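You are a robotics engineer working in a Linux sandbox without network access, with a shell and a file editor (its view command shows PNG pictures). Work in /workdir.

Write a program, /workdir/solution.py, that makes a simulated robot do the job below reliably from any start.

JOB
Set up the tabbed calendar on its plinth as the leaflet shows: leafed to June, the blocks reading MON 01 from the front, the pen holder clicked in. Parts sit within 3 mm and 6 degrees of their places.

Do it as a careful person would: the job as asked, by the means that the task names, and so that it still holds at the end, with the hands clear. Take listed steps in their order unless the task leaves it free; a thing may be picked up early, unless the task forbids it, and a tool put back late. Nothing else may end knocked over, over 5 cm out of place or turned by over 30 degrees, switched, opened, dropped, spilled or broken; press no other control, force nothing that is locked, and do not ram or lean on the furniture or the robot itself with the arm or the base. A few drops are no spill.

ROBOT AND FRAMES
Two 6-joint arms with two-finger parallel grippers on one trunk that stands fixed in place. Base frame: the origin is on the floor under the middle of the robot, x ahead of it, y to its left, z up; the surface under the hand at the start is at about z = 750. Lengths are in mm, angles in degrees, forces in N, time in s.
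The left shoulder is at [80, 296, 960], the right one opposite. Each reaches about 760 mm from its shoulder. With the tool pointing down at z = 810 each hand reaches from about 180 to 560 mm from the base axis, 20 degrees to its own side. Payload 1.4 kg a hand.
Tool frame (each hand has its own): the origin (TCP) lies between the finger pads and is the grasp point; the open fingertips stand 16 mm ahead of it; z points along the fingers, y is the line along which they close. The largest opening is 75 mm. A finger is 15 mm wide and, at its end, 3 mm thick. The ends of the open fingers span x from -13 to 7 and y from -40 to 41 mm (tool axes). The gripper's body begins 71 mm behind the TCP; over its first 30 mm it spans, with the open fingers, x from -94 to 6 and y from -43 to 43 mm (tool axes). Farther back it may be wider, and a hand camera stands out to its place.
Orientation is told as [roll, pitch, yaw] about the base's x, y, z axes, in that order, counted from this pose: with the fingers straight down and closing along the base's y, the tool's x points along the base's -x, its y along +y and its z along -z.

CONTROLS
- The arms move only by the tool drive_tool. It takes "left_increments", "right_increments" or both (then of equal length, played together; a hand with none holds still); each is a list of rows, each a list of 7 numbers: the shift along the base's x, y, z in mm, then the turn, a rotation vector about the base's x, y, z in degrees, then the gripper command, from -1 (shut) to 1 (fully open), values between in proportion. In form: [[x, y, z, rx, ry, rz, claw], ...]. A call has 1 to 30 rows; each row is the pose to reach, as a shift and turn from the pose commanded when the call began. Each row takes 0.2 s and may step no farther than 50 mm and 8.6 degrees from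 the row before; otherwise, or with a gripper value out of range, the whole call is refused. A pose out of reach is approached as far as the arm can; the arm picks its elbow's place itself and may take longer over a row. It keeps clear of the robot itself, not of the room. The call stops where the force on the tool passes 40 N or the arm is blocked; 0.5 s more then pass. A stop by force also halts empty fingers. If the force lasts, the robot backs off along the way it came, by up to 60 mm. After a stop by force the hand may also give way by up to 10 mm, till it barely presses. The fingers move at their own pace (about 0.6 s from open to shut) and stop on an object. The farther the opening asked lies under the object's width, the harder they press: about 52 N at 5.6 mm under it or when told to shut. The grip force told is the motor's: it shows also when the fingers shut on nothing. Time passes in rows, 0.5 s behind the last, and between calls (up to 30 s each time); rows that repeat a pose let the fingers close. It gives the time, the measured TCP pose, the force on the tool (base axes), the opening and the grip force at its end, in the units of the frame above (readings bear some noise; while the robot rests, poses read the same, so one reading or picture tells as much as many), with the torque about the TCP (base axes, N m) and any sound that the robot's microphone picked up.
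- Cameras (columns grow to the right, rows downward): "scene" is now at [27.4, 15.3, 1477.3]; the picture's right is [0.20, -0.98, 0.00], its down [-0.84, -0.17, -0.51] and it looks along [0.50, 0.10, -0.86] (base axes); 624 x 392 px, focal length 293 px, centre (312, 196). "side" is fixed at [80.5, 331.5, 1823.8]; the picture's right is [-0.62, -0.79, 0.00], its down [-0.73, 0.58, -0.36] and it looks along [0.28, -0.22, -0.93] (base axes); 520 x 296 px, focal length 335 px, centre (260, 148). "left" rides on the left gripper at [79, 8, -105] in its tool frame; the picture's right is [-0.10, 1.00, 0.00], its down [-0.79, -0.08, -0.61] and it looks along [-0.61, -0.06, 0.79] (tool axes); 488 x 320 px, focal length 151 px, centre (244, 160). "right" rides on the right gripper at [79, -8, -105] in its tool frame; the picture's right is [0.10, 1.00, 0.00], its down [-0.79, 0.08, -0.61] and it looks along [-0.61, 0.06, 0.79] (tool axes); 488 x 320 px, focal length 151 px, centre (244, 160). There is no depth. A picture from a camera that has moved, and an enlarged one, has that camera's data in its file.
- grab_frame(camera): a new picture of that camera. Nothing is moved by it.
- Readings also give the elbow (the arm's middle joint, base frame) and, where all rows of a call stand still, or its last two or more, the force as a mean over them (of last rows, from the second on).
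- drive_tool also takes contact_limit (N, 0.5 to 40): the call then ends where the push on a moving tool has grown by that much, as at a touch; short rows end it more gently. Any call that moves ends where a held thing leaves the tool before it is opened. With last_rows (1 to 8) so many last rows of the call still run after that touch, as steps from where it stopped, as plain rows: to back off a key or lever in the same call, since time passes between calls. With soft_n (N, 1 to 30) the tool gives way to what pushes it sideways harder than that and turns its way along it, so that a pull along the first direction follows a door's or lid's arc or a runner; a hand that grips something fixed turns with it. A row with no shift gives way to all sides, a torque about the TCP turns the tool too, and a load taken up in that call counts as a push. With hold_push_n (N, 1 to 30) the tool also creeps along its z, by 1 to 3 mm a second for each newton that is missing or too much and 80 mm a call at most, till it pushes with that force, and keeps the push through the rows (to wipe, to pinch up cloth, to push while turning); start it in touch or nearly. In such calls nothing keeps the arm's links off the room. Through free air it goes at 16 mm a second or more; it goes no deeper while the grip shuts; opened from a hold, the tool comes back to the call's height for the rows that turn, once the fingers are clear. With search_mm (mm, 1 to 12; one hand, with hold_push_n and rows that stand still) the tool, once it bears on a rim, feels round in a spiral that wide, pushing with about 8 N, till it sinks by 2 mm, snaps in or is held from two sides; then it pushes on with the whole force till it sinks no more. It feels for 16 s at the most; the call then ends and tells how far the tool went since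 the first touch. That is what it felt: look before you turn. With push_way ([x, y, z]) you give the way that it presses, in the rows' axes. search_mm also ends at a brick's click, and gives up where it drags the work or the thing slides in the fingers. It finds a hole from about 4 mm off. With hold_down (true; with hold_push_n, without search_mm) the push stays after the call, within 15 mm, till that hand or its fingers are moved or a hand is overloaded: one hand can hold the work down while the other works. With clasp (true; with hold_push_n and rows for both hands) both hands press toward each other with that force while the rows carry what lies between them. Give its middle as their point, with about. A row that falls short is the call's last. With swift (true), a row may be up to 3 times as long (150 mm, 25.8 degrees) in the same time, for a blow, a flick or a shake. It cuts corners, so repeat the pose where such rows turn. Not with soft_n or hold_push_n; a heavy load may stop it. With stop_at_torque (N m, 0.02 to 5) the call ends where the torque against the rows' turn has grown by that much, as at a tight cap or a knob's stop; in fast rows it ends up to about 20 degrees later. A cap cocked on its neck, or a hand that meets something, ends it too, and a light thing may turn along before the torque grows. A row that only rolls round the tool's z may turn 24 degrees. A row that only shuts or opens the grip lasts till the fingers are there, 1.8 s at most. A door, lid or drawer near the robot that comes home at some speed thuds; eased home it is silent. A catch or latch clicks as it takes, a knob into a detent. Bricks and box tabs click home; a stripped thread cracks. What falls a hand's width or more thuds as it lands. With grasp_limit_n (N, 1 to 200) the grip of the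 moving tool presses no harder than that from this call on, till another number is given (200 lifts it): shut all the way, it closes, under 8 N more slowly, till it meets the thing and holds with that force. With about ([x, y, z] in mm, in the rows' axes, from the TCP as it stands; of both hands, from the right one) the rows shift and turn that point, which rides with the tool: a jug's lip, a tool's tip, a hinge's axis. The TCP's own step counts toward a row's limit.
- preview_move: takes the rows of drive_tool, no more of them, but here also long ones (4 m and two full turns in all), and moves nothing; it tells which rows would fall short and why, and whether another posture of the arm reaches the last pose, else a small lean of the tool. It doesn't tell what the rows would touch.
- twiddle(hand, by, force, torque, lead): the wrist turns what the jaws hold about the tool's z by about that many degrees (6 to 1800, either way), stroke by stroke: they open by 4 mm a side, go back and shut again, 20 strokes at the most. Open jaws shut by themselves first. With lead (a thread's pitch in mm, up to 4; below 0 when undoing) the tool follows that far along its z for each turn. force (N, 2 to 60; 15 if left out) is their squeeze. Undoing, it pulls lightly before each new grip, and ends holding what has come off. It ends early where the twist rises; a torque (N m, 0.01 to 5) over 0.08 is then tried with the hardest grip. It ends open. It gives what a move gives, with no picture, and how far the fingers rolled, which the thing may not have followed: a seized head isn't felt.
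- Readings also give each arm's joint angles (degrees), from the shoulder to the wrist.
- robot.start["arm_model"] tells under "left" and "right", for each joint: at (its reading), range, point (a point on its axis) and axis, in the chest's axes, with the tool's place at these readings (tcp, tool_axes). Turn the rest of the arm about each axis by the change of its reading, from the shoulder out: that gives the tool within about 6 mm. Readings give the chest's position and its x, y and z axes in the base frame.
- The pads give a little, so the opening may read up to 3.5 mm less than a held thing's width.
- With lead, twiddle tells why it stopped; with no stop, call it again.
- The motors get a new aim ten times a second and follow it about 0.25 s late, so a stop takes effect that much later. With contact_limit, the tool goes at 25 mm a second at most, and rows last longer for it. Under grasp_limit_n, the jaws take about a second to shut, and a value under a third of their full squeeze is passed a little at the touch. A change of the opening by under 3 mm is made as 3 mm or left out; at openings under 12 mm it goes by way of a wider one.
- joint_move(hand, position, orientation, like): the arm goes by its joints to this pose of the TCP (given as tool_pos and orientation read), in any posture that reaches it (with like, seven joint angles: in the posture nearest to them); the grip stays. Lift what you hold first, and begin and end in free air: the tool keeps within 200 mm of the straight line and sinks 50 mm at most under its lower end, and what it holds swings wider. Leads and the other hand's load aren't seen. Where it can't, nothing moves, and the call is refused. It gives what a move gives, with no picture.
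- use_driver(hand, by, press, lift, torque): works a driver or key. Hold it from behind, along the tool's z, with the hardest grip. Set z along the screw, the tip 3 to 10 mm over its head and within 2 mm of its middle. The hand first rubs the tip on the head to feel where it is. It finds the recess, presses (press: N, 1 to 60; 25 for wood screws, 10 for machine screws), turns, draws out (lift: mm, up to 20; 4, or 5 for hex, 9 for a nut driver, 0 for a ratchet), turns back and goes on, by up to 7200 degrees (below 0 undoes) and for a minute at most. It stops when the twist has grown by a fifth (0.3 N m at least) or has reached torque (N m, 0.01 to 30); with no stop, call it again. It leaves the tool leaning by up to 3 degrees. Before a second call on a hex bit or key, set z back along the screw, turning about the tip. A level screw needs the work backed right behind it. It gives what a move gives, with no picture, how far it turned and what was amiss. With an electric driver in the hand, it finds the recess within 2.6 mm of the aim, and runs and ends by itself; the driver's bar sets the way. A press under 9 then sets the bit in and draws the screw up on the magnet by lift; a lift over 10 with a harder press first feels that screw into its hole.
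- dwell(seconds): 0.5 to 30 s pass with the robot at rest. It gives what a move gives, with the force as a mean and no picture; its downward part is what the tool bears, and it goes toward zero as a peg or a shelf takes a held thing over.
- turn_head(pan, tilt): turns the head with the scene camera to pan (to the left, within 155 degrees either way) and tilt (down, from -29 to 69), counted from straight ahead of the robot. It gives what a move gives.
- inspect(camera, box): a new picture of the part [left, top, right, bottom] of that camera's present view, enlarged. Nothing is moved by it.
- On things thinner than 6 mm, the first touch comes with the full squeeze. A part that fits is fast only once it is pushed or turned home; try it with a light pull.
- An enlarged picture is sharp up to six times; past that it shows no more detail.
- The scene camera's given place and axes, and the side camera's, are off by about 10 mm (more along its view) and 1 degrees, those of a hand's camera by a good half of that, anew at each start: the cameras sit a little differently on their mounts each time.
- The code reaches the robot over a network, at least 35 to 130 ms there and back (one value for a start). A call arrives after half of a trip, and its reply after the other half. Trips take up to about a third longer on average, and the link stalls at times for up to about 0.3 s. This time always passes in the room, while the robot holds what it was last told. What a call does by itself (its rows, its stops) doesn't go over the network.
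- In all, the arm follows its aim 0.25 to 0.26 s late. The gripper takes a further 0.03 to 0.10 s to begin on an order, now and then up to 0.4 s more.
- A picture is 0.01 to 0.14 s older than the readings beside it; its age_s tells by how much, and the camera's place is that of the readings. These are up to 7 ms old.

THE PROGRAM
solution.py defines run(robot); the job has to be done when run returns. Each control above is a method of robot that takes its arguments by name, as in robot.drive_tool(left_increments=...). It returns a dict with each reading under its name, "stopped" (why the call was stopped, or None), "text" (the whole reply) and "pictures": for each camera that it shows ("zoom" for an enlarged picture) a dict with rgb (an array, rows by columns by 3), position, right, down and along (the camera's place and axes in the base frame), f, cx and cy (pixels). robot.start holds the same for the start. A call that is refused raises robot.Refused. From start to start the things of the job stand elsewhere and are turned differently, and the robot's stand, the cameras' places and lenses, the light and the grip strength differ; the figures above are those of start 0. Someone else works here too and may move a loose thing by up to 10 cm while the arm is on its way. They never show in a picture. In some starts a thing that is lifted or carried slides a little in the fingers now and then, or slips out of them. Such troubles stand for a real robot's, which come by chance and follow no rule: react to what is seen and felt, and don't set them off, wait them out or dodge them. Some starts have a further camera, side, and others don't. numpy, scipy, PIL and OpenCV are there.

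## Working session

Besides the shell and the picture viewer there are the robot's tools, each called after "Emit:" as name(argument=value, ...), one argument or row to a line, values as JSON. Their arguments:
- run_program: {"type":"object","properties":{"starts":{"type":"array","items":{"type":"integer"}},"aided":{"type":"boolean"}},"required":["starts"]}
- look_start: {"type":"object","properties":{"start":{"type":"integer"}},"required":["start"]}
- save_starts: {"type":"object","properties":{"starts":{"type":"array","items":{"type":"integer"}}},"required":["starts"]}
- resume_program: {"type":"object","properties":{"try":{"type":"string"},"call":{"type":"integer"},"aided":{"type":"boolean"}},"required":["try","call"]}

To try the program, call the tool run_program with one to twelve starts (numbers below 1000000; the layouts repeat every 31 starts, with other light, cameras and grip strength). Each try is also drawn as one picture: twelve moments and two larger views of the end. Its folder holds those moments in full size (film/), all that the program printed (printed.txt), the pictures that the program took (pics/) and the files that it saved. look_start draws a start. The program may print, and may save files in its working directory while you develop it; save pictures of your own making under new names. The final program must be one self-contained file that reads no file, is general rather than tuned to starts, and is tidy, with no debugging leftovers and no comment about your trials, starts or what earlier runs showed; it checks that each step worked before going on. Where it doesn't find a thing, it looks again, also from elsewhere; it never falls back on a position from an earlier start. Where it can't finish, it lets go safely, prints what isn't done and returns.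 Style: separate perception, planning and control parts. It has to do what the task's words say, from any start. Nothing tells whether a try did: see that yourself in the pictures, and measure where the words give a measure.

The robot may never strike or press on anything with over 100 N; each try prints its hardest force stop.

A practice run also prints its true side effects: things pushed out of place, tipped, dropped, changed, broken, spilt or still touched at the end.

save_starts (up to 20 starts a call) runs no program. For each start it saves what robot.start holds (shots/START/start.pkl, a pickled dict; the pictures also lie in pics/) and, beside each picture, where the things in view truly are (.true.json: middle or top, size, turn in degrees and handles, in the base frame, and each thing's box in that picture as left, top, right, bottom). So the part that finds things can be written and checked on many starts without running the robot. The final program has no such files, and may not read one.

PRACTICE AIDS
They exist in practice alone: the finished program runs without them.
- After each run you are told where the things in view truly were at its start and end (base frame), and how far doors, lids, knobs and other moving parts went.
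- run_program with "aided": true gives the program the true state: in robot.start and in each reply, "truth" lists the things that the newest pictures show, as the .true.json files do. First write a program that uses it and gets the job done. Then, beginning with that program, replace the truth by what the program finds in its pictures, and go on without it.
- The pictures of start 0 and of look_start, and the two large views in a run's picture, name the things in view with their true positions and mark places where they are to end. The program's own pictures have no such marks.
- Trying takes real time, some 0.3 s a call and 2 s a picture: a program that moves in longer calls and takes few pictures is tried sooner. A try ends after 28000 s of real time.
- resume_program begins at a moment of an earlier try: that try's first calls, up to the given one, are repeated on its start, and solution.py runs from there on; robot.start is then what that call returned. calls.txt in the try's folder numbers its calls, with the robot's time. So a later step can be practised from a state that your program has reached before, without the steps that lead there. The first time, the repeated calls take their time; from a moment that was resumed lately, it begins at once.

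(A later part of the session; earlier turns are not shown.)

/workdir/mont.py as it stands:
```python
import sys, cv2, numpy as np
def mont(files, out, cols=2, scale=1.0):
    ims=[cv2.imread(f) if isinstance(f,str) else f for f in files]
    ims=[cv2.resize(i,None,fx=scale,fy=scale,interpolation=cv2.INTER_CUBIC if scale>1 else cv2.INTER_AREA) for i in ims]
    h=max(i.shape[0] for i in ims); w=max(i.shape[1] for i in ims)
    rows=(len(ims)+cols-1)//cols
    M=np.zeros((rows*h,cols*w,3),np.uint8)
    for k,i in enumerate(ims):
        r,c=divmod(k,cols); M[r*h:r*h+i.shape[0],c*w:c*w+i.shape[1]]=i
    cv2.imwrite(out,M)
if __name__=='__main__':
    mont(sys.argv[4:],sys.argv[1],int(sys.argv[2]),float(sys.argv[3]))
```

Emit:
run_program(
  starts=[2001,2002,2003,2004,2005,2006,2007,2008,2009,2010,2011,2012],
)

```text
start 2001: the program ran to its end; ended at 482 s after 431 calls; force stops 0; side effects: none; picture: runs/119_start2001/film.png
truly, at the start (base frame, mm): calendar plinth middle [459.0, -53.0, 764.0], turned -91.0 degrees; date cube middle [457.0, -253.0, 770.0], turned -93.0 degrees; tabbed calendar middle [430.0, 285.0, 794.0], turned -91.0 degrees; weekday block middle [374.0, -340.0, 770.0], turned -171.0 degrees; date cube middle [287.0, -205.0, 770.0], turned -82.0 degrees; desk pen middle [527.0, -347.0, 827.0], turned -91.0 degrees; pen holder middle [528.0, -289.0, 807.0], turned -91.0 degrees; back board middle [419.0, 285.0, 792.0], turned to -0.0 degrees (shut 0.0, open 28.0); tabbed january leaf middle [439.0, 283.0, 798.0], turned to -0.0 degrees (shut 0.0, open 329.0); tabbed march leaf middle [439.0, 283.0, 798.0], turned to -0.0 degrees (shut 0.0, open 329.0); tabbed may leaf middle [440.0, 283.0, 797.0], turned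 to -0.0 degrees (shut 0.0, open 329.0); tabbed july leaf middle [440.0, 283.0, 797.0], turned to -0.0 degrees (shut 0.0, open 329.0); tabbed september leaf middle [440.0, 283.0, 796.0], turned to -0.0 degrees (shut 0.0, open 329.0); tabbed february leaf middle [439.0, 286.0, 798.0], turned to -0.0 degrees (shut 0.0, open 329.0); tabbed november leaf middle [441.0, 283.0, 796.0], turned to -0.0 degrees (shut 0.0, open 329.0); tabbed april leaf middle [440.0, 286.0, 798.0], turned to -0.0 degrees (shut 0.0, open 329.0)
truly, at the end (base frame, mm): calendar plinth middle [458.0, -52.0, 764.0], turned -91.0 degrees; date cube middle [396.0, -29.0, 782.0], turned -91.0 degrees; tabbed calendar middle [470.0, -34.0, 855.0], turned -92.0 degrees; weekday block middle [397.0, 29.0, 782.0], turned -91.0 degrees; date cube middle [395.0, -69.0, 782.0], turned -91.0 degrees; desk pen middle [402.0, -188.0, 846.0], turned -16.0 degrees; pen holder middle [403.0, -186.0, 791.0], turned 137.0 degrees; memo block middle [447.0, 285.0, 773.0], turned -96.0 degrees; pen middle [440.0, -660.0, 755.0], turned -10.0 degrees; pen middle [400.0, -705.0, 755.0], turned 5.0 degrees; highlighter middle [420.0, -755.0, 759.0], turned -4.0 degrees; drilled block middle [527.0, -317.0, 772.0], turned -91.0 degrees
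truly, parts that move: back board turns from 0 (shut) to 28 (open) degrees: -0 at the start, -0 to 27.9 on the way, 27.9 at the end; tabbed january leaf turns from 0 (shut) to 329 (open) degrees: -0 at the start, -0 to 330.3 on the way, 329.2 at the end; tabbed march leaf turns from 0 (shut) to 329 (open) degrees: -0 at the start, -0 to 329.8 on the way, 329.2 at the end; tabbed may leaf turns from 0 (shut) to 329 (open) degrees: -0 at the start, -0 to 329.4 on the way, 329.3 at the end; tabbed july leaf turns from 0 (shut) to 329 (open) degrees: -0 at the start, -0 to -0 on the way, -0 at the end; tabbed september leaf turns from 0 (shut) to 329 (open) degrees: -0 at the start, -0 to -0 on the way, -0 at the end; tabbed february leaf turns from 0 (shut) to 329 (open) degrees: -0 at the start, -0 to 330.3 on the way, 329.3 at the end; tabbed november leaf turns from 0 (shut) to 329 (open) degrees: -0 at the start, -0 to -0 on the way, -0 at the end
Trouble: the desk pen missed its holder.
The calendar is set up.

start 2002: the program ran to its end; ended at 535 s after 480 calls; force stops 0; side effects: none; picture: runs/119_start2002/film.png
truly, at the start (base frame, mm): calendar plinth middle [466.0, -38.0, 764.0], turned -90.0 degrees; date cube middle [306.0, 8.0, 770.0], turned -103.0 degrees; tabbed calendar middle [433.0, 300.0, 794.0], turned -90.0 degrees; weekday block middle [368.0, -310.0, 770.0], turned -82.0 degrees; date cube middle [439.0, -388.0, 770.0], turned 40.0 degrees; desk pen middle [537.0, -330.0, 827.0], turned -90.0 degrees; pen holder middle [538.0, -272.0, 807.0], turned -90.0 degrees; desk pad middle [438.0, 0.0, 752.0], turned -90.0 degrees; pen middle [440.0, -660.0, 755.0], turned -10.0 degrees; pen middle [400.0, -705.0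, 755.0], turned 5.0 degrees; back board middle [422.0, 300.0, 792.0], turned to -0.0 degrees (shut 0.0, open 28.0); tabbed january leaf middle [442.0, 298.0, 798.0], turned to -0.0 degrees (shut 0.0, open 329.0); tabbed march leaf middle [443.0, 298.0, 798.0], turned to -0.0 degrees (shut 0.0, open 329.0); tabbed may leaf middle [443.0, 298.0, 797.0], turned to -0.0 degrees (shut 0.0, open 329.0); tabbed july leaf middle [443.0, 298.0, 797.0], turned to -0.0 degrees (shut 0.0, open 329.0); tabbed september leaf middle [444.0, 298.0, 796.0], turned to -0.0 degrees (shut 0.0, open 329.0)
truly, at the end (base frame, mm): calendar plinth middle [466.0, -37.0, 764.0], turned -90.0 degrees; date cube middle [403.0, -14.0, 782.0], turned -90.0 degrees; tabbed calendar middle [478.0, -18.0, 855.0], turned -91.0 degrees; weekday block middle [403.0, 43.0, 782.0], turned -90.0 degrees; date cube middle [403.0, -55.0, 782.0], turned -90.0 degrees; desk pen middle [412.0, -171.0, 846.0], turned -15.0 degrees; pen holder middle [412.0, -172.0, 791.0], turned 90.0 degrees; memo block middle [461.0, 300.0, 773.0], turned -91.0 degrees; pen middle [440.0, -660.0, 755.0], turned -10.0 degrees; pen middle [400.0, -705.0, 755.0], turned 5.0 degrees; highlighter middle [420.0, -755.0, 759.0], turned -4.0 degrees; drilled block middle [537.0, -301.0, 772.0], turned -89.0 degrees
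truly, parts that move: back board turns from 0 (shut) to 28 (open) degrees: -0 at the start, -0 to 27.9 on the way, 27.9 at the end; tabbed january leaf turns from 0 (shut) to 329 (open) degrees: -0 at the start, -0 to 330.3 on the way, 329.2 at the end; tabbed march leaf turns from 0 (shut) to 329 (open) degrees: -0 at the start, -0 to 330 on the way, 329.2 at the end; tabbed may leaf turns from 0 (shut) to 329 (open) degrees: -0 at the start, -0 to 329.3 on the way, 329.3 at the end; tabbed july leaf turns from 0 (shut) to 329 (open) degrees: -0 at the start, -0 to -0 on the way, -0 at the end; tabbed september leaf turns from 0 (shut) to 329 (open) degrees: -0 at the start, -0 to -0 on the way, -0 at the end; tabbed february leaf turns from 0 (shut) to 329 (open) degrees: -0 at the start, -0 to 330.3 on the way, 329.3 at the end; tabbed april leaf turns from 0 (shut) to 329 (open) degrees: -0 at the start, -0 to 330 on the way, 329.3 at the end
The calendar is set up.

start 2003: the program ran to its end; ended at 607 s after 542 calls; force stops 0; side effects: none; picture: runs/119_start2003/film.png
truly, at the start (base frame, mm): calendar plinth middle [516.0, -88.0, 764.0], turned -90.0 degrees; date cube middle [324.0, -149.0, 769.0], turned 18.0 degrees; tabbed calendar middle [483.0, 250.0, 794.0], turned -90.0 degrees; weekday block middle [446.0, -369.0, 770.0], turned 1.0 degrees; date cube middle [484.0, -498.0, 768.0], turned 23.0 degrees; desk pen middle [587.0, -380.0, 827.0], turned -90.0 degrees; pen holder middle [588.0, -322.0, 807.0], turned -90.0 degrees; desk pad middle [488.0, -50.0, 752.0], turned -90.0 degrees; back board middle [472.0, 250.0, 792.0], turned to -0.0 degrees (shut 0.0, open 28.0); tabbed january leaf middle [492.0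, 248.0, 798.0], turned to -0.0 degrees (shut 0.0, open 329.0); tabbed march leaf middle [493.0, 248.0, 798.0], turned to -0.0 degrees (shut 0.0, open 329.0); tabbed may leaf middle [493.0, 248.0, 797.0], turned to -0.0 degrees (shut 0.0, open 329.0); tabbed july leaf middle [493.0, 248.0, 797.0], turned to -0.0 degrees (shut 0.0, open 329.0); tabbed september leaf middle [494.0, 248.0, 796.0], turned to -0.0 degrees (shut 0.0, open 329.0); tabbed november leaf middle [494.0, 248.0, 796.0], turned to -0.0 degrees (shut 0.0, open 329.0); tabbed february leaf middle [492.0, 252.0, 798.0], turned to -0.0 degrees (shut 0.0, open 329.0)
truly, at the end (base frame, mm): calendar plinth middle [516.0, -88.0, 764.0], turned -90.0 degrees; date cube middle [454.0, -65.0, 782.0], turned -89.0 degrees; tabbed calendar middle [527.0, -71.0, 855.0], turned -89.0 degrees; weekday block middle [453.0, -8.0, 782.0], turned -90.0 degrees; date cube middle [453.0, -107.0, 782.0], turned -90.0 degrees; desk pen middle [463.0, -222.0, 846.0], turned -105.0 degrees; pen holder middle [463.0, -222.0, 791.0], turned 0.0 degrees; memo block middle [512.0, 250.0, 773.0], turned -91.0 degrees; pen middle [490.0, -710.0, 755.0], turned -10.0 degrees; pen middle [450.0, -755.0, 755.0], turned 5.0 degrees; drilled block middle [587.0, -350.0, 772.0], turned -90.0 degrees
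truly, parts that move: back board turns from 0 (shut) to 28 (open) degrees: -0 at the start, -0 to 28 on the way, 28 at the end; tabbed january leaf turns from 0 (shut) to 329 (open) degrees: -0 at the start, -0 to 330.3 on the way, 329.2 at the end; tabbed march leaf turns from 0 (shut) to 329 (open) degrees: -0 at the start, -0 to 330.1 on the way, 329.2 at the end; tabbed may leaf turns from 0 (shut) to 329 (open) degrees: -0 at the start, -0 to 329.6 on the way, 329.2 at the end; tabbed july leaf turns from 0 (shut) to 329 (open) degrees: -0 at the start, -0 to -0 on the way, -0 at the end; tabbed september leaf turns from 0 (shut) to 329 (open) degrees: -0 at the start, -0 to -0 on the way, -0 at the end; tabbed november leaf turns from 0 (shut) to 329 (open) degrees: -0 at the start, -0 to -0 on the way, -0 at the end; tabbed february leaf turns from 0 (shut) to 329 (open) degrees: -0 at the start, -0 to 330.3 on the way, 329.2 at the end
Trouble: the pen holder did not sink into its hole.
The calendar is set up.

start 2004: the program ran to its end; ended at 489 s after 436 calls; force stops 0; side effects: none; picture: runs/119_start2004/film.png
truly, at the start (base frame, mm): calendar plinth middle [512.0, -29.0, 764.0], turned -91.0 degrees; date cube middle [422.0, -396.0, 770.0], turned -84.0 degrees; tabbed calendar middle [482.0, 309.0, 794.0], turned -91.0 degrees; weekday block middle [426.0, -287.0, 770.0], turned -159.0 degrees; date cube middle [329.0, -47.0, 770.0], turned 25.0 degrees; desk pen middle [580.0, -322.0, 827.0], turned -90.0 degrees; pen holder middle [581.0, -264.0, 807.0], turned -91.0 degrees; back board middle [471.0, 309.0, 792.0], turned to -0.0 degrees (shut 0.0, open 28.0); tabbed january leaf middle [491.0, 307.0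, 798.0], turned to -0.0 degrees (shut 0.0, open 329.0); tabbed march leaf middle [491.0, 307.0, 798.0], turned to -0.0 degrees (shut 0.0, open 329.0); tabbed may leaf middle [492.0, 307.0, 797.0], turned to -0.0 degrees (shut 0.0, open 329.0); tabbed july leaf middle [492.0, 307.0, 797.0], turned to -0.0 degrees (shut 0.0, open 329.0); tabbed september leaf middle [492.0, 307.0, 796.0], turned to -0.0 degrees (shut 0.0, open 329.0); tabbed february leaf middle [491.0, 311.0, 798.0], turned to -0.0 degrees (shut 0.0, open 329.0); tabbed november leaf middle [493.0, 307.0, 796.0], turned to -0.0 degrees (shut 0.0, open 329.0); tabbed april leaf middle [491.0, 311.0, 798.0], turned to -0.0 degrees (shut 0.0, open 329.0)
truly, at the end (base frame, mm): calendar plinth middle [511.0, -29.0, 764.0], turned -90.0 degrees; date cube middle [448.0, -6.0, 782.0], turned -90.0 degrees; tabbed calendar middle [524.0, -11.0, 855.0], turned -91.0 degrees; weekday block middle [449.0, 52.0, 782.0], turned -90.0 degrees; date cube middle [448.0, -48.0, 782.0], turned -90.0 degrees; desk pen middle [455.0, -164.0, 846.0], turned 0.0 degrees; pen holder middle [457.0, -163.0, 791.0], turned 97.0 degrees; memo block middle [510.0, 309.0, 773.0], turned -92.0 degrees; pen middle [450.0, -705.0, 755.0], turned 5.0 degrees; pen middle [490.0, -660.0, 755.0], turned -10.0 degrees; highlighter middle [470.0, -755.0, 759.0], turned -4.0 degrees
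truly, parts that move: back board turns from 0 (shut) to 28 (open) degrees: -0 at the start, -0 to 27.6 on the way, 27.6 at the end; tabbed january leaf turns from 0 (shut) to 329 (open) degrees: -0 at the start, -0 to 330.2 on the way, 329.6 at the end; tabbed march leaf turns from 0 (shut) to 329 (open) degrees: -0 at the start, -0 to 330.1 on the way, 329.6 at the end; tabbed may leaf turns from 0 (shut) to 329 (open) degrees: -0 at the start, -0 to 329.7 on the way, 329.6 at the end; tabbed july leaf turns from 0 (shut) to 329 (open) degrees: -0 at the start, -0 to -0 on the way, -0 at the end; tabbed september leaf turns from 0 (shut) to 329 (open) degrees: -0 at the start, -0 to -0 on the way, -0 at the end; tabbed february leaf turns from 0 (shut) to 329 (open) degrees: -0 at the start, -0 to 330.2 on the way, 329.6 at the end; tabbed november leaf turns from 0 (shut) to 329 (open) degrees: -0 at the start, -0 to -0 on the way, -0 at the end
Trouble: the white cube is not where it was.
The calendar is set up.

start 2005: the program ran to its end; ended at 626 s after 558 calls; force stops 0; side effects: none; picture: runs/119_start2005/film.png
truly, at the start (base frame, mm): calendar plinth middle [460.0, 74.0, 764.0], turned -90.0 degrees; date cube middle [530.0, -330.0, 768.0], turned 34.0 degrees; tabbed calendar middle [424.0, 411.0, 794.0], turned -90.0 degrees; weekday block middle [364.0, -199.0, 770.0], turned -82.0 degrees; date cube middle [458.0, -190.0, 770.0], turned -9.0 degrees; desk pen middle [534.0, -218.0, 827.0], turned -89.0 degrees; pen holder middle [534.0, -160.0, 807.0], turned -90.0 degrees; desk pad middle [432.0, 111.0, 752.0], turned -90.0 degrees; pen middle [440.0, -560.0, 755.0], turned -10.0 degrees; pen middle [400.0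, -605.0, 755.0], turned 5.0 degrees; back board middle [413.0, 411.0, 792.0], turned to -0.0 degrees (shut 0.0, open 28.0); tabbed january leaf middle [433.0, 409.0, 798.0], turned to -0.0 degrees (shut 0.0, open 329.0); tabbed march leaf middle [434.0, 409.0, 798.0], turned to -0.0 degrees (shut 0.0, open 329.0); tabbed may leaf middle [434.0, 409.0, 797.0], turned to -0.0 degrees (shut 0.0, open 329.0); tabbed july leaf middle [434.0, 409.0, 797.0], turned to -0.0 degrees (shut 0.0, open 329.0); tabbed september leaf middle [435.0, 409.0, 796.0], turned to -0.0 degrees (shut 0.0, open 329.0)
truly, at the end (base frame, mm): calendar plinth middle [503.0, 112.0, 764.0], turned -91.0 degrees; date cube middle [441.0, 135.0, 782.0], turned -91.0 degrees; tabbed calendar middle [515.0, 130.0, 855.0], turned -91.0 degrees; weekday block middle [441.0, 192.0, 782.0], turned -91.0 degrees; date cube middle [440.0, 94.0, 782.0], turned -91.0 degrees; desk pen middle [447.0, -23.0, 846.0], turned -60.0 degrees; pen holder middle [448.0, -22.0, 791.0], turned -55.0 degrees; pen middle [400.0, -605.0, 755.0], turned 5.0 degrees; memo block middle [454.0, 412.0, 773.0], turned -90.0 degrees; pen middle [440.0, -560.0, 755.0], turned -10.0 degrees; highlighter middle [420.0, -655.0, 759.0], turned -4.0 degrees; pad of post slips middle [370.0, -800.0, 754.0], turned -86.0 degrees; sticky notes middle [590.0, -630.0, 755.0], turned -78.0 degrees
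truly, parts that move: back board turns from 0 (shut) to 28 (open) degrees: -0 at the start, -0 to 28 on the way, 27.9 at the end; tabbed january leaf turns from 0 (shut) to 329 (open) degrees: -0 at the start, -0 to 329.4 on the way, 329.3 at the end; tabbed march leaf turns from 0 (shut) to 329 (open) degrees: -0 at the start, -0 to 329.4 on the way, 329.3 at the end; tabbed may leaf turns from 0 (shut) to 329 (open) degrees: -0 at the start, -0 to 329.3 on the way, 329.3 at the end; tabbed july leaf turns from 0 (shut) to 329 (open) degrees: -0 at the start, -0 to -0 on the way, -0 at the end; tabbed september leaf turns from 0 (shut) to 329 (open) degrees: -0 at the start, -0 to -0 on the way, -0 at the end; tabbed february leaf turns from 0 (shut) to 329 (open) degrees: -0 at the start, -0 to 329.4 on the way, 329.3 at the end; tabbed april leaf turns from 0 (shut) to 329 (open) degrees: -0 at the start, -0 to 329.4 on the way, 329.3 at the end
Trouble: the left hand could not see the plinth.
Trouble: the pen holder did not sink into its hole.
The calendar is set up.

start 2006: the program ran to its end; ended at 583 s after 513 calls; force stops 0; side effects: none; picture: runs/119_start2006/film.png
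truly, at the start (base frame, mm): calendar plinth middle [463.0, -28.0, 764.0], turned -90.0 degrees; date cube middle [609.0, -371.0, 768.0], turned 162.0 degrees; tabbed calendar middle [431.0, 310.0, 794.0], turned -90.0 degrees; weekday block middle [365.0, -300.0, 770.0], turned -82.0 degrees; date cube middle [326.0, -219.0, 770.0], turned 30.0 degrees; desk pen middle [534.0, -321.0, 827.0], turned -90.0 degrees; pen holder middle [535.0, -263.0, 807.0], turned -90.0 degrees; desk pad middle [435.0, 9.0, 752.0], turned -90.0 degrees; back board middle [420.0, 310.0, 792.0], turned to -0.0 degrees (shut 0.0, open 28.0); tabbed january leaf middle [440.0, 308.0, 798.0], turned to -0.0 degrees (shut 0.0, open 329.0); tabbed march leaf middle [440.0, 308.0, 798.0], turned to -0.0 degrees (shut 0.0, open 329.0); tabbed may leaf middle [440.0, 308.0, 797.0], turned to -0.0 degrees (shut 0.0, open 329.0); tabbed july leaf middle [441.0, 308.0, 797.0], turned to -0.0 degrees (shut 0.0, open 329.0); tabbed september leaf middle [441.0, 308.0, 796.0], turned to -0.0 degrees (shut 0.0, open 329.0); tabbed november leaf middle [441.0, 308.0, 796.0], turned to -0.0 degrees (shut 0.0, open 329.0); tabbed february leaf middle [440.0, 311.0, 798.0], turned to -0.0 degrees (shut 0.0, open 329.0)
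truly, at the end (base frame, mm): calendar plinth middle [463.0, -28.0, 764.0], turned -90.0 degrees; date cube middle [401.0, -5.0, 782.0], turned -90.0 degrees; tabbed calendar middle [474.0, -10.0, 855.0], turned -90.0 degrees; weekday block middle [400.0, 52.0, 782.0], turned -90.0 degrees; date cube middle [401.0, -46.0, 782.0], turned -90.0 degrees; desk pen middle [410.0, -164.0, 846.0], turned -15.0 degrees; pen holder middle [410.0, -162.0, 791.0], turned 75.0 degrees; memo block middle [456.0, 309.0, 773.0], turned -92.0 degrees; pen middle [440.0, -660.0, 755.0], turned -10.0 degrees; pen middle [400.0, -705.0, 755.0], turned 5.0 degrees; highlighter middle [420.0, -755.0, 759.0], turned -4.0 degrees; drilled block middle [533.0, -291.0, 772.0], turned -90.0 degrees
truly, parts that move: back board turns from 0 (shut) to 28 (open) degrees: -0 at the start, -0 to 28 on the way, 28 at the end; tabbed january leaf turns from 0 (shut) to 329 (open) degrees: -0 at the start, -0 to 329.7 on the way, 329.2 at the end; tabbed march leaf turns from 0 (shut) to 329 (open) degrees: -0 at the start, -0 to 329.4 on the way, 329.2 at the end; tabbed may leaf turns from 0 (shut) to 329 (open) degrees: -0 at the start, -0 to 329.2 on the way, 329.2 at the end; tabbed july leaf turns from 0 (shut) to 329 (open) degrees: -0 at the start, -0 to -0 on the way, -0 at the end; tabbed september leaf turns from 0 (shut) to 329 (open) degrees: -0 at the start, -0 to -0 on the way, -0 at the end; tabbed november leaf turns from 0 (shut) to 329 (open) degrees: -0 at the start, -0 to -0 on the way, -0 at the end; tabbed february leaf turns from 0 (shut) to 329 (open) degrees: -0 at the start, -0 to 329.7 on the way, 329.2 at the end
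Trouble: the pen holder did not sink into its hole.
The calendar is set up.

start 2007: the program ran to its end; ended at 527 s after 450 calls; force stops 0; side effects: none; picture: runs/119_start2007/film.png
truly, at the start (base frame, mm): calendar plinth middle [458.0, 107.0, 764.0], turned -90.0 degrees; date cube middle [276.0, -146.0, 770.0], turned 170.0 degrees; tabbed calendar middle [423.0, 444.0, 794.0], turned -90.0 degrees; weekday block middle [344.0, -169.0, 770.0], turned -22.0 degrees; date cube middle [396.0, -235.0, 770.0], turned 106.0 degrees; desk pen middle [532.0, -185.0, 827.0], turned -90.0 degrees; pen holder middle [532.0, -127.0, 807.0], turned -90.0 degrees; desk pad middle [430.0, 144.0, 752.0], turned -90.0 degrees; pen middle [400.0, -555.0, 755.0], turned 5.0 degrees; pen middle [440.0, -510.0, 755.0], turned -10.0 degrees; highlighter middle [420.0, -605.0, 759.0], turned -4.0 degrees; back board middle [412.0, 444.0, 792.0], turned to -0.0 degrees (shut 0.0, open 28.0); tabbed january leaf middle [432.0, 442.0, 798.0], turned to -0.0 degrees (shut 0.0, open 329.0); tabbed march leaf middle [432.0, 442.0, 798.0], turned to -0.0 degrees (shut 0.0, open 329.0); tabbed may leaf middle [432.0, 442.0, 797.0], turned to -0.0 degrees (shut 0.0, open 329.0); tabbed july leaf middle [433.0, 442.0, 797.0], turned to -0.0 degrees (shut 0.0, open 329.0)
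truly, at the end (base frame, mm): calendar plinth middle [458.0, 106.0, 764.0], turned -90.0 degrees; date cube middle [395.0, 129.0, 782.0], turned -89.0 degrees; tabbed calendar middle [469.0, 123.0, 855.0], turned -90.0 degrees; weekday block middle [396.0, 185.0, 782.0], turned -90.0 degrees; date cube middle [396.0, 87.0, 782.0], turned -89.0 degrees; desk pen middle [406.0, -28.0, 846.0], turned -15.0 degrees; pen holder middle [406.0, -29.0, 791.0], turned -76.0 degrees; pen middle [400.0, -555.0, 755.0], turned 5.0 degrees; memo block middle [452.0, 444.0, 773.0], turned -90.0 degrees; pen middle [440.0, -510.0, 755.0], turned -10.0 degrees; highlighter middle [420.0, -605.0, 759.0], turned -4.0 degrees; pad of post slips middle [370.0, -750.0, 754.0], turned -86.0 degrees; sticky notes middle [590.0, -580.0, 755.0], turned -78.0 degrees; tabbed june leaf middle [468.0, 125.0, 865.0], turned to -0.0 degrees (shut 0.0, open 329.0); tabbed august leaf middle [469.0, 125.0, 865.0], turned to -0.0 degrees (shut 0.0, open 329.0); tabbed october leaf middle [470.0, 125.0, 865.0], turned to -0.0 degrees (shut 0.0, open 329.0)
truly, parts that move: back board turns from 0 (shut) to 28 (open) degrees: -0 at the start, -0 to 28 on the way, 28 at the end; tabbed january leaf turns from 0 (shut) to 329 (open) degrees: -0 at the start, -0 to 329.3 on the way, 329.2 at the end; tabbed march leaf turns from 0 (shut) to 329 (open) degrees: -0 at the start, -0 to 329.2 on the way, 329.2 at the end; tabbed may leaf turns from 0 (shut) to 329 (open) degrees: -0 at the start, -0 to 329.2 on the way, 329.2 at the end; tabbed july leaf turns from 0 (shut) to 329 (open) degrees: -0 at the start, -0 to -0 on the way, -0 at the end; tabbed february leaf turns from 0 (shut) to 329 (open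) degrees: -0 at the start, -0 to 329.3 on the way, 329.2 at the end; tabbed april leaf turns from 0 (shut) to 329 (open) degrees: -0 at the start, -0 to 329.2 on the way, 329.2 at the end; tabbed june leaf turns from 0 (shut) to 329 (open) degrees: -0 at the start, -0 to -0 on the way, -0 at the end
The calendar is set up.

start 2008: the program ran to its end; ended at 486 s after 427 calls; force stops 0; side effects: none; picture: runs/119_start2008/film.png
truly, at the start (base frame, mm): calendar plinth middle [516.0, -88.0, 764.0], turned -90.0 degrees; date cube middle [603.0, -457.0, 770.0], turned 69.0 degrees; tabbed calendar middle [483.0, 250.0, 794.0], turned -90.0 degrees; weekday block middle [418.0, -360.0, 770.0], turned -82.0 degrees; date cube middle [486.0, -486.0, 769.0], turned 159.0 degrees; desk pen middle [587.0, -380.0, 827.0], turned -90.0 degrees; pen holder middle [588.0, -322.0, 807.0], turned -90.0 degrees; desk pad middle [488.0, -50.0, 752.0], turned -90.0 degrees; back board middle [472.0, 250.0, 792.0], turned to -0.0 degrees (shut 0.0, open 28.0); tabbed january leaf middle [492.0, 248.0, 798.0], turned to -0.0 degrees (shut 0.0, open 329.0); tabbed march leaf middle [493.0, 248.0, 798.0], turned to -0.0 degrees (shut 0.0, open 329.0); tabbed may leaf middle [493.0, 248.0, 797.0], turned to -0.0 degrees (shut 0.0, open 329.0); tabbed july leaf middle [493.0, 248.0, 797.0], turned to -0.0 degrees (shut 0.0, open 329.0); tabbed september leaf middle [494.0, 248.0, 796.0], turned to -0.0 degrees (shut 0.0, open 329.0); tabbed november leaf middle [494.0, 248.0, 796.0], turned to -0.0 degrees (shut 0.0, open 329.0); tabbed february leaf middle [492.0, 252.0, 798.0], turned to -0.0 degrees (shut 0.0, open 329.0)
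truly, at the end (base frame, mm): calendar plinth middle [515.0, -88.0, 764.0], turned -90.0 degrees; date cube middle [453.0, -65.0, 782.0], turned -90.0 degrees; tabbed calendar middle [528.0, -71.0, 855.0], turned -91.0 degrees; weekday block middle [453.0, -8.0, 782.0], turned -90.0 degrees; date cube middle [454.0, -107.0, 782.0], turned -89.0 degrees; desk pen middle [463.0, -221.0, 846.0], turned -121.0 degrees; pen holder middle [462.0, -222.0, 791.0], turned 0.0 degrees; pen middle [490.0, -710.0, 755.0], turned -10.0 degrees; memo block middle [511.0, 250.0, 773.0], turned -91.0 degrees; pen middle [450.0, -755.0, 755.0], turned 5.0 degrees; drilled block middle [586.0, -349.0, 772.0], turned -89.0 degrees
truly, parts that move: back board turns from 0 (shut) to 28 (open) degrees: -0 at the start, -0 to 28 on the way, 28 at the end; tabbed january leaf turns from 0 (shut) to 329 (open) degrees: -0 at the start, -0 to 330.2 on the way, 329.2 at the end; tabbed march leaf turns from 0 (shut) to 329 (open) degrees: -0 at the start, -0 to 330 on the way, 329.2 at the end; tabbed may leaf turns from 0 (shut) to 329 (open) degrees: -0 at the start, -0 to 329.4 on the way, 329.2 at the end; tabbed july leaf turns from 0 (shut) to 329 (open) degrees: -0 at the start, -0 to -0 on the way, -0 at the end; tabbed september leaf turns from 0 (shut) to 329 (open) degrees: -0 at the start, -0 to -0 on the way, -0 at the end; tabbed november leaf turns from 0 (shut) to 329 (open) degrees: -0 at the start, -0 to -0 on the way, -0 at the end; tabbed february leaf turns from 0 (shut) to 329 (open) degrees: -0 at the start, -0 to 330.2 on the way, 329.2 at the end
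The calendar is set up.

start 2009: the program ran to its end; ended at 651 s after 509 calls; force stops 0; side effects: none; picture: runs/119_start2009/film.png
truly, at the start (base frame, mm): calendar plinth middle [486.0, -51.0, 764.0], turned 93.0 degrees; date cube middle [604.0, -430.0, 769.0], turned -111.0 degrees; tabbed calendar middle [433.0, 264.0, 794.0], turned -90.0 degrees; weekday block middle [370.0, -346.0, 770.0], turned -82.0 degrees; date cube middle [314.0, -306.0, 770.0], turned 158.0 degrees; desk pen middle [540.0, -366.0, 827.0], turned -90.0 degrees; pen holder middle [540.0, -308.0, 807.0], turned -90.0 degrees; desk pad middle [439.0, -36.0, 752.0], turned -90.0 degrees; back board middle [422.0, 264.0, 792.0], turned to -0.0 degrees (shut 0.0, open 28.0); tabbed january leaf middle [442.0, 262.0, 798.0], turned to -0.0 degrees (shut 0.0, open 329.0); tabbed march leaf middle [442.0, 262.0, 798.0], turned to -0.0 degrees (shut 0.0, open 329.0); tabbed may leaf middle [443.0, 262.0, 797.0], turned to -0.0 degrees (shut 0.0, open 329.0); tabbed july leaf middle [443.0, 262.0, 797.0], turned to -0.0 degrees (shut 0.0, open 329.0); tabbed september leaf middle [443.0, 262.0, 796.0], turned to -0.0 degrees (shut 0.0, open 329.0); tabbed november leaf middle [444.0, 262.0, 796.0], turned to -0.0 degrees (shut 0.0, open 329.0); tabbed february leaf middle [442.0, 266.0, 798.0], turned to -0.0 degrees (shut 0.0, open 329.0)
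truly, at the end (base frame, mm): calendar plinth middle [460.0, -70.0, 764.0], turned -85.0 degrees; date cube middle [396.0, -53.0, 782.0], turned -85.0 degrees; tabbed calendar middle [469.0, -51.0, 855.0], turned -85.0 degrees; weekday block middle [391.0, 5.0, 782.0], turned -85.0 degrees; date cube middle [399.0, -93.0, 782.0], turned -84.0 degrees; desk pen middle [419.0, -208.0, 846.0], turned -55.0 degrees; pen holder middle [419.0, -208.0, 791.0], turned 81.0 degrees; memo block middle [461.0, 264.0, 773.0], turned -91.0 degrees; pen middle [440.0, -710.0, 755.0], turned -10.0 degrees; pen middle [400.0, -755.0, 755.0], turned 5.0 degrees; drilled block middle [538.0, -336.0, 772.0], turned -89.0 degrees; highlighter middle [420.0, -805.0, 759.0], turned -4.0 degrees
truly, parts that move: back board turns from 0 (shut) to 28 (open) degrees: -0 at the start, -0 to 28 on the way, 28 at the end; tabbed january leaf turns from 0 (shut) to 329 (open) degrees: -0 at the start, -0 to 329.5 on the way, 329.2 at the end; tabbed march leaf turns from 0 (shut) to 329 (open) degrees: -0 at the start, -0 to 329.2 on the way, 329.2 at the end; tabbed may leaf turns from 0 (shut) to 329 (open) degrees: -0 at the start, -0 to 329.2 on the way, 329.2 at the end; tabbed july leaf turns from 0 (shut) to 329 (open) degrees: -0 at the start, -0 to -0 on the way, -0 at the end; tabbed september leaf turns from 0 (shut) to 329 (open) degrees: -0 at the start, -0 to -0 on the way, -0 at the end; tabbed november leaf turns from 0 (shut) to 329 (open) degrees: -0 at the start, -0 to -0 on the way, -0 at the end; tabbed february leaf turns from 0 (shut) to 329 (open) degrees: -0 at the start, -0 to 329.2 on the way, 329.2 at the end
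Trouble: the white cube did not sink into its pocket.
Trouble: the pen holder did not sink into its hole.
The calendar is set up.

start 2010: the program ran to its end; ended at 601 s after 520 calls; force stops 0; side effects: none; picture: runs/119_start2010/film.png
truly, at the start (base frame, mm): calendar plinth middle [415.0, -30.0, 764.0], turned -89.0 degrees; date cube middle [560.0, -293.0, 768.0], turned 9.0 degrees; tabbed calendar middle [378.0, 307.0, 794.0], turned -89.0 degrees; weekday block middle [346.0, -299.0, 770.0], turned 4.0 degrees; date cube middle [427.0, -371.0, 770.0], turned -18.0 degrees; desk pen middle [489.0, -322.0, 827.0], turned -89.0 degrees; pen holder middle [489.0, -264.0, 807.0], turned -89.0 degrees; desk pad middle [386.0, 7.0, 752.0], turned -89.0 degrees; pen middle [390.0, -660.0, 755.0], turned -10.0 degrees; back board middle [367.0, 307.0, 792.0], turned to -0.0 degrees (shut 0.0, open 28.0); tabbed january leaf middle [387.0, 305.0, 798.0], turned to -0.0 degrees (shut 0.0, open 329.0); tabbed march leaf middle [387.0, 305.0, 798.0], turned to -0.0 degrees (shut 0.0, open 329.0); tabbed may leaf middle [388.0, 305.0, 797.0], turned to -0.0 degrees (shut 0.0, open 329.0); tabbed july leaf middle [388.0, 305.0, 797.0], turned to -0.0 degrees (shut 0.0, open 329.0); pen middle [350.0, -705.0, 755.0], turned 5.0 degrees; tabbed september leaf middle [388.0, 305.0, 796.0], turned to -0.0 degrees (shut 0.0, open 329.0)
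truly, at the end (base frame, mm): calendar plinth middle [414.0, -30.0, 764.0], turned -89.0 degrees; date cube middle [351.0, -8.0, 782.0], turned -89.0 degrees; tabbed calendar middle [425.0, -13.0, 855.0], turned -89.0 degrees; weekday block middle [351.0, 48.0, 782.0], turned -90.0 degrees; date cube middle [351.0, -49.0, 782.0], turned -90.0 degrees; desk pen middle [361.0, -163.0, 846.0], turned -59.0 degrees; pen holder middle [362.0, -165.0, 791.0], turned -25.0 degrees; memo block middle [403.0, 307.0, 773.0], turned -91.0 degrees; pen middle [390.0, -660.0, 755.0], turned -10.0 degrees; pen middle [350.0, -705.0, 755.0], turned 5.0 degrees; drilled block middle [487.0, -292.0, 772.0], turned -90.0 degrees; highlighter middle [370.0, -755.0, 759.0], turned -4.0 degrees; sticky notes middle [540.0, -730.0, 755.0], turned -78.0 degrees
truly, parts that move: back board turns from 0 (shut) to 28 (open) degrees: -0 at the start, -0 to 28 on the way, 28 at the end; tabbed january leaf turns from 0 (shut) to 329 (open) degrees: -0 at the start, -0 to 329.7 on the way, 329.2 at the end; tabbed march leaf turns from 0 (shut) to 329 (open) degrees: -0 at the start, -0 to 329.4 on the way, 329.2 at the end; tabbed may leaf turns from 0 (shut) to 329 (open) degrees: -0 at the start, -0 to 329.3 on the way, 329.2 at the end; tabbed july leaf turns from 0 (shut) to 329 (open) degrees: -0 at the start, -0 to -0 on the way, -0 at the end; tabbed september leaf turns from 0 (shut) to 329 (open) degrees: -0 at the start, -0 to -0 on the way, -0 at the end; tabbed february leaf turns from 0 (shut) to 329 (open) degrees: -0 at the start, -0 to 329.7 on the way, 329.2 at the end; tabbed april leaf turns from 0 (shut) to 329 (open) degrees: -0 at the start, -0 to 329.4 on the way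, 329.2 at the end
Trouble: the pen holder did not sink into its hole.
The calendar is set up.

start 2011: the program ran to its end; ended at 497 s after 434 calls; force stops 0; side effects: none; picture: runs/119_start2011/film.png
truly, at the start (base frame, mm): calendar plinth middle [507.0, 6.0, 764.0], turned -90.0 degrees; date cube middle [370.0, -40.0, 770.0], turned 107.0 degrees; tabbed calendar middle [473.0, 344.0, 794.0], turned -90.0 degrees; weekday block middle [439.0, -273.0, 770.0], turned -81.0 degrees; date cube middle [539.0, -365.0, 770.0], turned -132.0 degrees; desk pen middle [579.0, -286.0, 827.0], turned -90.0 degrees; pen holder middle [580.0, -228.0, 807.0], turned -90.0 degrees; desk pad middle [479.0, 44.0, 752.0], turned -90.0 degrees; pen middle [450.0, -655.0, 755.0], turned 5.0 degrees; pen middle [490.0, -610.0, 755.0], turned -10.0 degrees; back board middle [462.0, 344.0, 792.0], turned to -0.0 degrees (shut 0.0, open 28.0); tabbed january leaf middle [482.0, 342.0, 798.0], turned to -0.0 degrees (shut 0.0, open 329.0); tabbed march leaf middle [482.0, 342.0, 798.0], turned to -0.0 degrees (shut 0.0, open 329.0); tabbed may leaf middle [483.0, 342.0, 797.0], turned to -0.0 degrees (shut 0.0, open 329.0); tabbed july leaf middle [483.0, 342.0, 797.0], turned to -0.0 degrees (shut 0.0, open 329.0); tabbed september leaf middle [483.0, 342.0, 796.0], turned to -0.0 degrees (shut 0.0, open 329.0)
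truly, at the end (base frame, mm): calendar plinth middle [506.0, 6.0, 764.0], turned -90.0 degrees; date cube middle [443.0, 29.0, 782.0], turned -89.0 degrees; tabbed calendar middle [518.0, 25.0, 855.0], turned -90.0 degrees; weekday block middle [443.0, 86.0, 782.0], turned -90.0 degrees; date cube middle [443.0, -13.0, 782.0], turned -90.0 degrees; desk pen middle [452.0, -128.0, 846.0], turned -89.0 degrees; pen holder middle [454.0, -128.0, 791.0], turned -135.0 degrees; pen middle [450.0, -655.0, 755.0], turned 5.0 degrees; pen middle [490.0, -610.0, 755.0], turned -10.0 degrees; memo block middle [500.0, 343.0, 773.0], turned -91.0 degrees; highlighter middle [470.0, -705.0, 759.0], turned -4.0 degrees
truly, parts that move: back board turns from 0 (shut) to 28 (open) degrees: -0 at the start, -0 to 28 on the way, 28 at the end; tabbed january leaf turns from 0 (shut) to 329 (open) degrees: -0 at the start, -0 to 329.8 on the way, 329.2 at the end; tabbed march leaf turns from 0 (shut) to 329 (open) degrees: -0 at the start, -0 to 329.4 on the way, 329.2 at the end; tabbed may leaf turns from 0 (shut) to 329 (open) degrees: -0 at the start, -0 to 329.2 on the way, 329.2 at the end; tabbed july leaf turns from 0 (shut) to 329 (open) degrees: -0 at the start, -0 to -0 on the way, -0 at the end; tabbed september leaf turns from 0 (shut) to 329 (open) degrees: -0 at the start, -0 to -0 on the way, -0 at the end; tabbed february leaf turns from 0 (shut) to 329 (open) degrees: -0 at the start, -0 to 329.8 on the way, 329.2 at the end; tabbed april leaf turns from 0 (shut) to 329 (open) degrees: -0 at the start, -0 to 329.4 on the way, 329.2 at the end
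The calendar is set up.

start 2012: the program ran to its end; ended at 527 s after 441 calls; force stops 0; side effects: none; picture: runs/119_start2012/film.png
truly, at the start (base frame, mm): calendar plinth middle [512.0, -83.0, 764.0], turned -90.0 degrees; date cube middle [561.0, -461.0, 770.0], turned 81.0 degrees; tabbed calendar middle [482.0, 255.0, 794.0], turned -90.0 degrees; weekday block middle [412.0, -354.0, 770.0], turned -82.0 degrees; date cube middle [319.0, -228.0, 770.0], turned 127.0 degrees; desk pen middle [581.0, -376.0, 827.0], turned -90.0 degrees; pen holder middle [582.0, -318.0, 807.0], turned -90.0 degrees; back board middle [471.0, 255.0, 792.0], turned to -0.0 degrees (shut 0.0, open 28.0); desk pad middle [485.0, -45.0, 752.0], turned -90.0 degrees; tabbed january leaf middle [491.0, 253.0, 798.0], turned to -0.0 degrees (shut 0.0, open 329.0); tabbed march leaf middle [492.0, 253.0, 798.0], turned to -0.0 degrees (shut 0.0, open 329.0); tabbed may leaf middle [492.0, 253.0, 797.0], turned to -0.0 degrees (shut 0.0, open 329.0); tabbed july leaf middle [492.0, 253.0, 797.0], turned to -0.0 degrees (shut 0.0, open 329.0); tabbed september leaf middle [493.0, 253.0, 796.0], turned to -0.0 degrees (shut 0.0, open 329.0); tabbed february leaf middle [491.0, 257.0, 798.0], turned to -0.0 degrees (shut 0.0, open 329.0); tabbed november leaf middle [493.0, 253.0, 796.0], turned to -0.0 degrees (shut 0.0, open 329.0)
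truly, at the end (base frame, mm): calendar plinth middle [512.0, -83.0, 764.0], turned -91.0 degrees; date cube middle [450.0, -59.0, 782.0], turned -91.0 degrees; tabbed calendar middle [525.0, -65.0, 855.0], turned -92.0 degrees; weekday block middle [450.0, -2.0, 782.0], turned -91.0 degrees; date cube middle [449.0, -100.0, 782.0], turned -90.0 degrees; desk pen middle [457.0, -215.0, 846.0], turned -61.0 degrees; pen holder middle [458.0, -217.0, 791.0], turned 0.0 degrees; memo block middle [510.0, 255.0, 773.0], turned -91.0 degrees; pen middle [490.0, -710.0, 755.0], turned -10.0 degrees; pen middle [450.0, -755.0, 755.0], turned 5.0 degrees; drilled block middle [578.0, -346.0, 772.0], turned -89.0 degrees
truly, parts that move: back board turns from 0 (shut) to 28 (open) degrees: -0 at the start, -0 to 28 on the way, 28 at the end; tabbed january leaf turns from 0 (shut) to 329 (open) degrees: -0 at the start, -0 to 330 on the way, 329.2 at the end; tabbed march leaf turns from 0 (shut) to 329 (open) degrees: -0 at the start, -0 to 329.7 on the way, 329.2 at the end; tabbed may leaf turns from 0 (shut) to 329 (open) degrees: -0 at the start, -0 to 329.2 on the way, 329.2 at the end; tabbed july leaf turns from 0 (shut) to 329 (open) degrees: -0 at the start, -0 to -0 on the way, -0 at the end; tabbed september leaf turns from 0 (shut) to 329 (open) degrees: -0 at the start, -0 to -0 on the way, -0 at the end; tabbed february leaf turns from 0 (shut) to 329 (open) degrees: -0 at the start, -0 to 330 on the way, 329.2 at the end; tabbed november leaf turns from 0 (shut) to 329 (open) degrees: -0 at the start, -0 to -0 on the way, -0 at the end
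The calendar is set up.
```

```bash
cd /workdir && ls runs/119_start2001 runs/119_start2001/film; ls runs/119_start2001/pics | tail -12; cat > dev/ends.py <<'E'
import numpy as np,sys
N=dict(white=(-22.7,-62.4),cal=(-17.6,11.3),week=(-79.6,-62.4),red=(18.3,-62.4),pen=(134.6,-53.3),hold=(134.6,-53.3))
for l in sys.stdin:
    v=list(map(float,l.split()));s,p,yaw,pts=int(v[0]),np.array(v[1:3]),v[3],np.array(v[4:]).reshape(6,2)
    best=None
    for d in np.linspace(-.5,.5,11):
        a=np.radians(yaw+d);R=np.array([[np.cos(a),-np.sin(a)],[np.sin(a),np.cos(a)]]);e=np.linalg.norm((pts-p)@R-np.array(list(N.values())),axis=1)
        if d==0: e0=e
        if best is None or e[5]<best[5]: best=e
    print(s,dict(zip(N,e0.round(1).tolist())))
E
python3 dev/ends.py <<'E'
2001 458 -52 -91 396 -29 470 -34 397 29 395 -69 402 -188 403 -186
2002 466 -37 -90 403 -14 478 -18 403 43 403 -55 412 -171 412 -172
2003 516 -88 -90 454 -65 527 -71 453 -8 453 -107 463 -222 463 -222
2004 511 -29 -90 448 -6 524 -11 449 52 448 -48 455 -164 457 -163
2005 503 112 -91 441 135 515 130 441 192 440 94 447 -23 448 -22
2006 463 -28 -90 401 -5 474 -10 400 52 401 -46 410 -164 410 -162
2007 458 106 -90 395 129 469 123 396 185 396 87 406 -28 406 -29
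2008 515 -88 -90 453 -65 528 -71 453 -8 454 -107 463 -221 462 -222
2009 460 -70 -85 396 -53 469 -51 391 5 399 -93 419 -208 419 -208
2010 414 -30 -89 351 -8 425 -13 351 48 351 -49 361 -163 362 -165
2011 506 6 -90 443 29 518 25 443 86 443 -13 452 -128 454 -128
2012 512 -83 -91 450 -59 525 -65 450 -2 449 -100 457 -215 458 -217
E
```

```text
runs/119_start2001:
calls.txt
film
film.png
pics
printed.txt
solution.py

runs/119_start2001/film:
00_0s.png
01_26s.png
02_52s.png
03_76s.png
04_101s.png
05_128s.png
06_163s.png
07_203s.png
08_252s.png
09_319s.png
10_395s.png
11_482s.png
468_zoom.json
468_zoom.png
469_zoom.json
469_zoom.png
470_zoom.json
470_zoom.png
471_zoom.json
471_zoom.png
472_zoom.json
472_zoom.png
473_zoom.json
473_zoom.png
2001 {'white': 0.8, 'cal': 0.7, 'week': 0.3, 'red': 0.4, 'pen': 2.4, 'hold': 0.7}
2002 {'white': 0.7, 'cal': 1.6, 'week': 0.7, 'red': 0.7, 'pen': 0.9, 'hold': 0.8}
2003 {'white': 0.5, 'cal': 0.7, 'week': 0.7, 'red': 0.9, 'pen': 0.7, 'hold': 0.7}
2004 {'white': 0.7, 'cal': 1.7, 'week': 1.5, 'red': 0.9, 'pen': 2.7, 'hold': 0.9}
2005 {'white': 0.8, 'cal': 0.7, 'week': 1.2, 'red': 0.8, 'pen': 1.4, 'hold': 0.7}
2006 {'white': 0.5, 'cal': 0.5, 'week': 0.7, 'red': 0.5, 'pen': 1.4, 'hold': 0.7}
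2007 {'white': 0.7, 'cal': 0.7, 'week': 0.7, 'red': 0.8, 'pen': 1.4, 'hold': 1.4}
2008 {'white': 0.5, 'cal': 1.8, 'week': 0.6, 'red': 1.6, 'pen': 2.1, 'hold': 0.7}
2009 {'white': 0.2, 'cal': 0.9, 'week': 1.1, 'red': 0.8, 'pen': 0.8, 'hold': 0.8}
2010 {'white': 0.4, 'cal': 0.8, 'week': 0.9, 'red': 1.0, 'pen': 3.2, 'hold': 1.2}
2011 {'white': 0.7, 'cal': 1.6, 'week': 0.7, 'red': 0.9, 'pen': 0.9, 'hold': 1.4}
2012 {'white': 0.2, 'cal': 1.5, 'week': 1.0, 'red': 0.4, 'pen': 1.8, 'hold': 1.7}
```

View /workdir/runs/119_start2005/film.png

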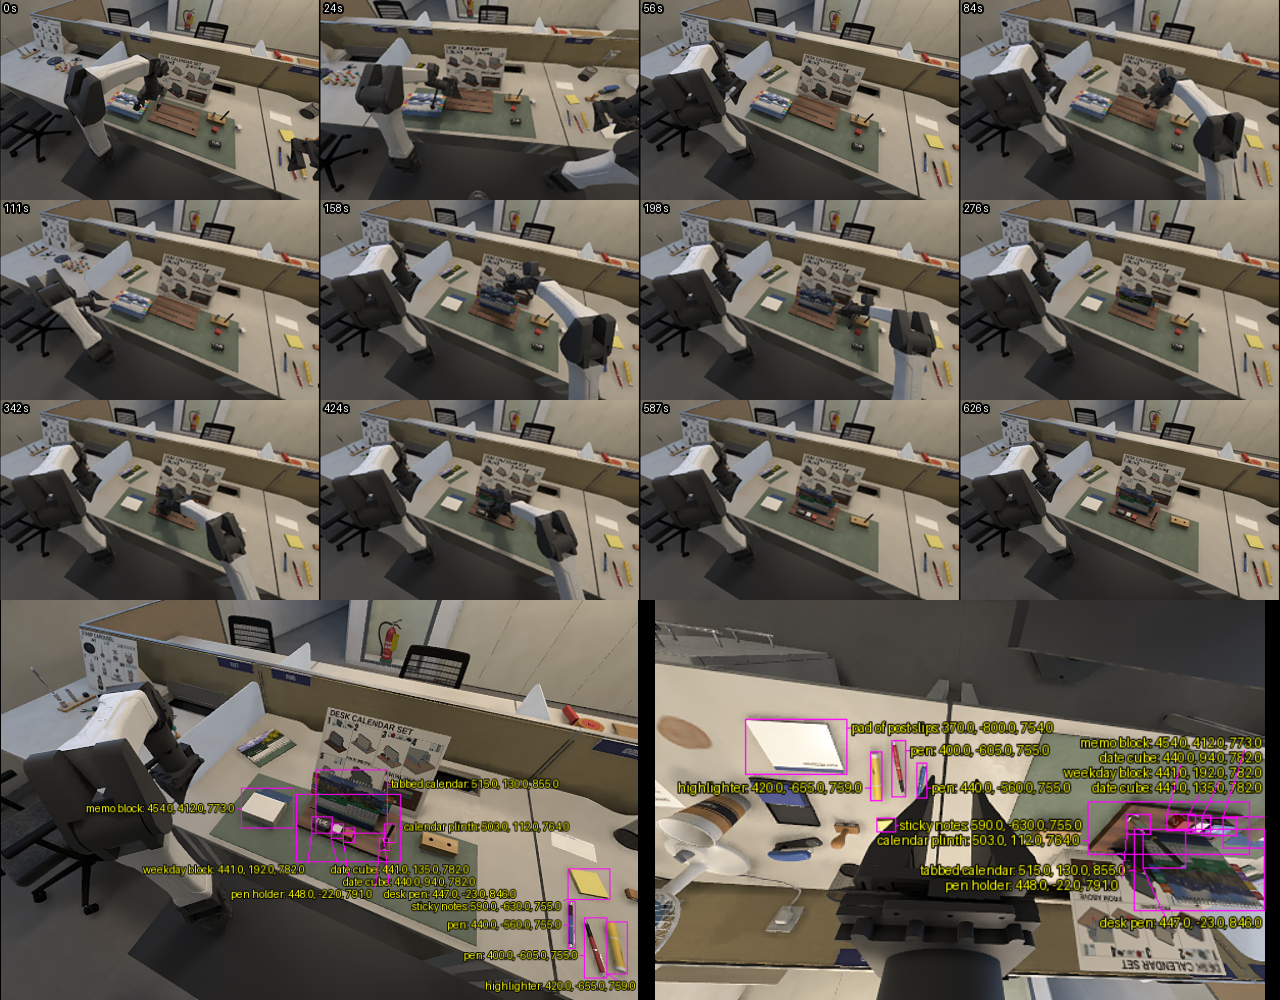

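```bash
cd /workdir && cat runs/119_start2001/pics/472_zoom.json | head -c 600; echo; tail -22 runs/119_start2001/calls.txt | cut -c1-120; python3 mont.py /tmp/m.png 6 0.3 $(ls runs/119_start2001/pics/*.png | tail -18)
```

```text
{"position": [33.2, 5.4, 1481.7], "right": [0.0683, -0.9977, 0.0], "down": [-0.8279, -0.0567, -0.558], "along": [0.5567, 0.0381, -0.8298], "f": 1337.3, "cx": 196.1, "cy": 118.0, "age_s": 0.14}
410 471.3 s drive_tool
411 472.0 s drive_tool
412 473.0 s drive_tool
413 474.7 s drive_tool
414 477.5 s drive_tool
415 477.5 s inspect
416 477.8 s inspect
417 478.0 s inspect
418 478.1 s inspect
419 478.9 s inspect
420 479.6 s inspect
421 479.9 s inspect
422 480.3 s inspect
423 480.5 s inspect
424 480.6 s inspect
425 480.9 s inspect
426 481.1 s inspect
427 481.4 s inspect
428 481.6 s inspect
429 481.7 s inspect
430 481.9 s inspect
431 482.1 s inspect
```

View /tmp/m.png

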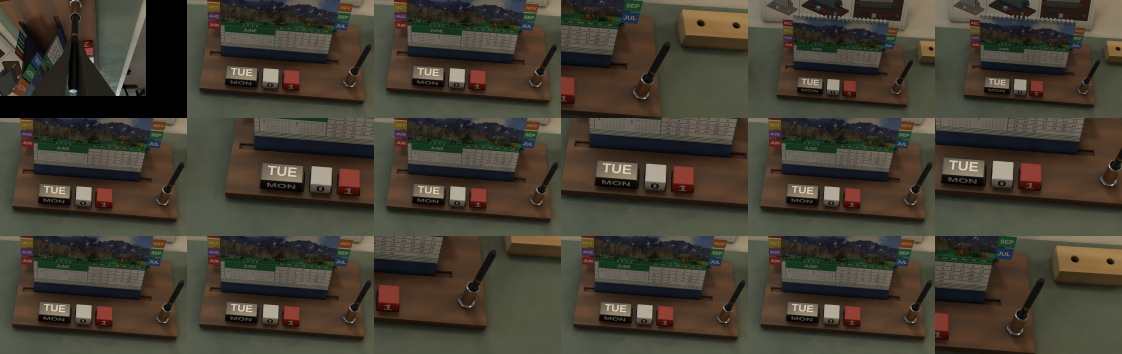

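```bash
cd /workdir && python3 mont.py /tmp/m.png 3 0.75 $(for d in runs/119_*; do ls $d/pics/*.png | tail -2 | head -1; done)
```

```text
(no output)
```

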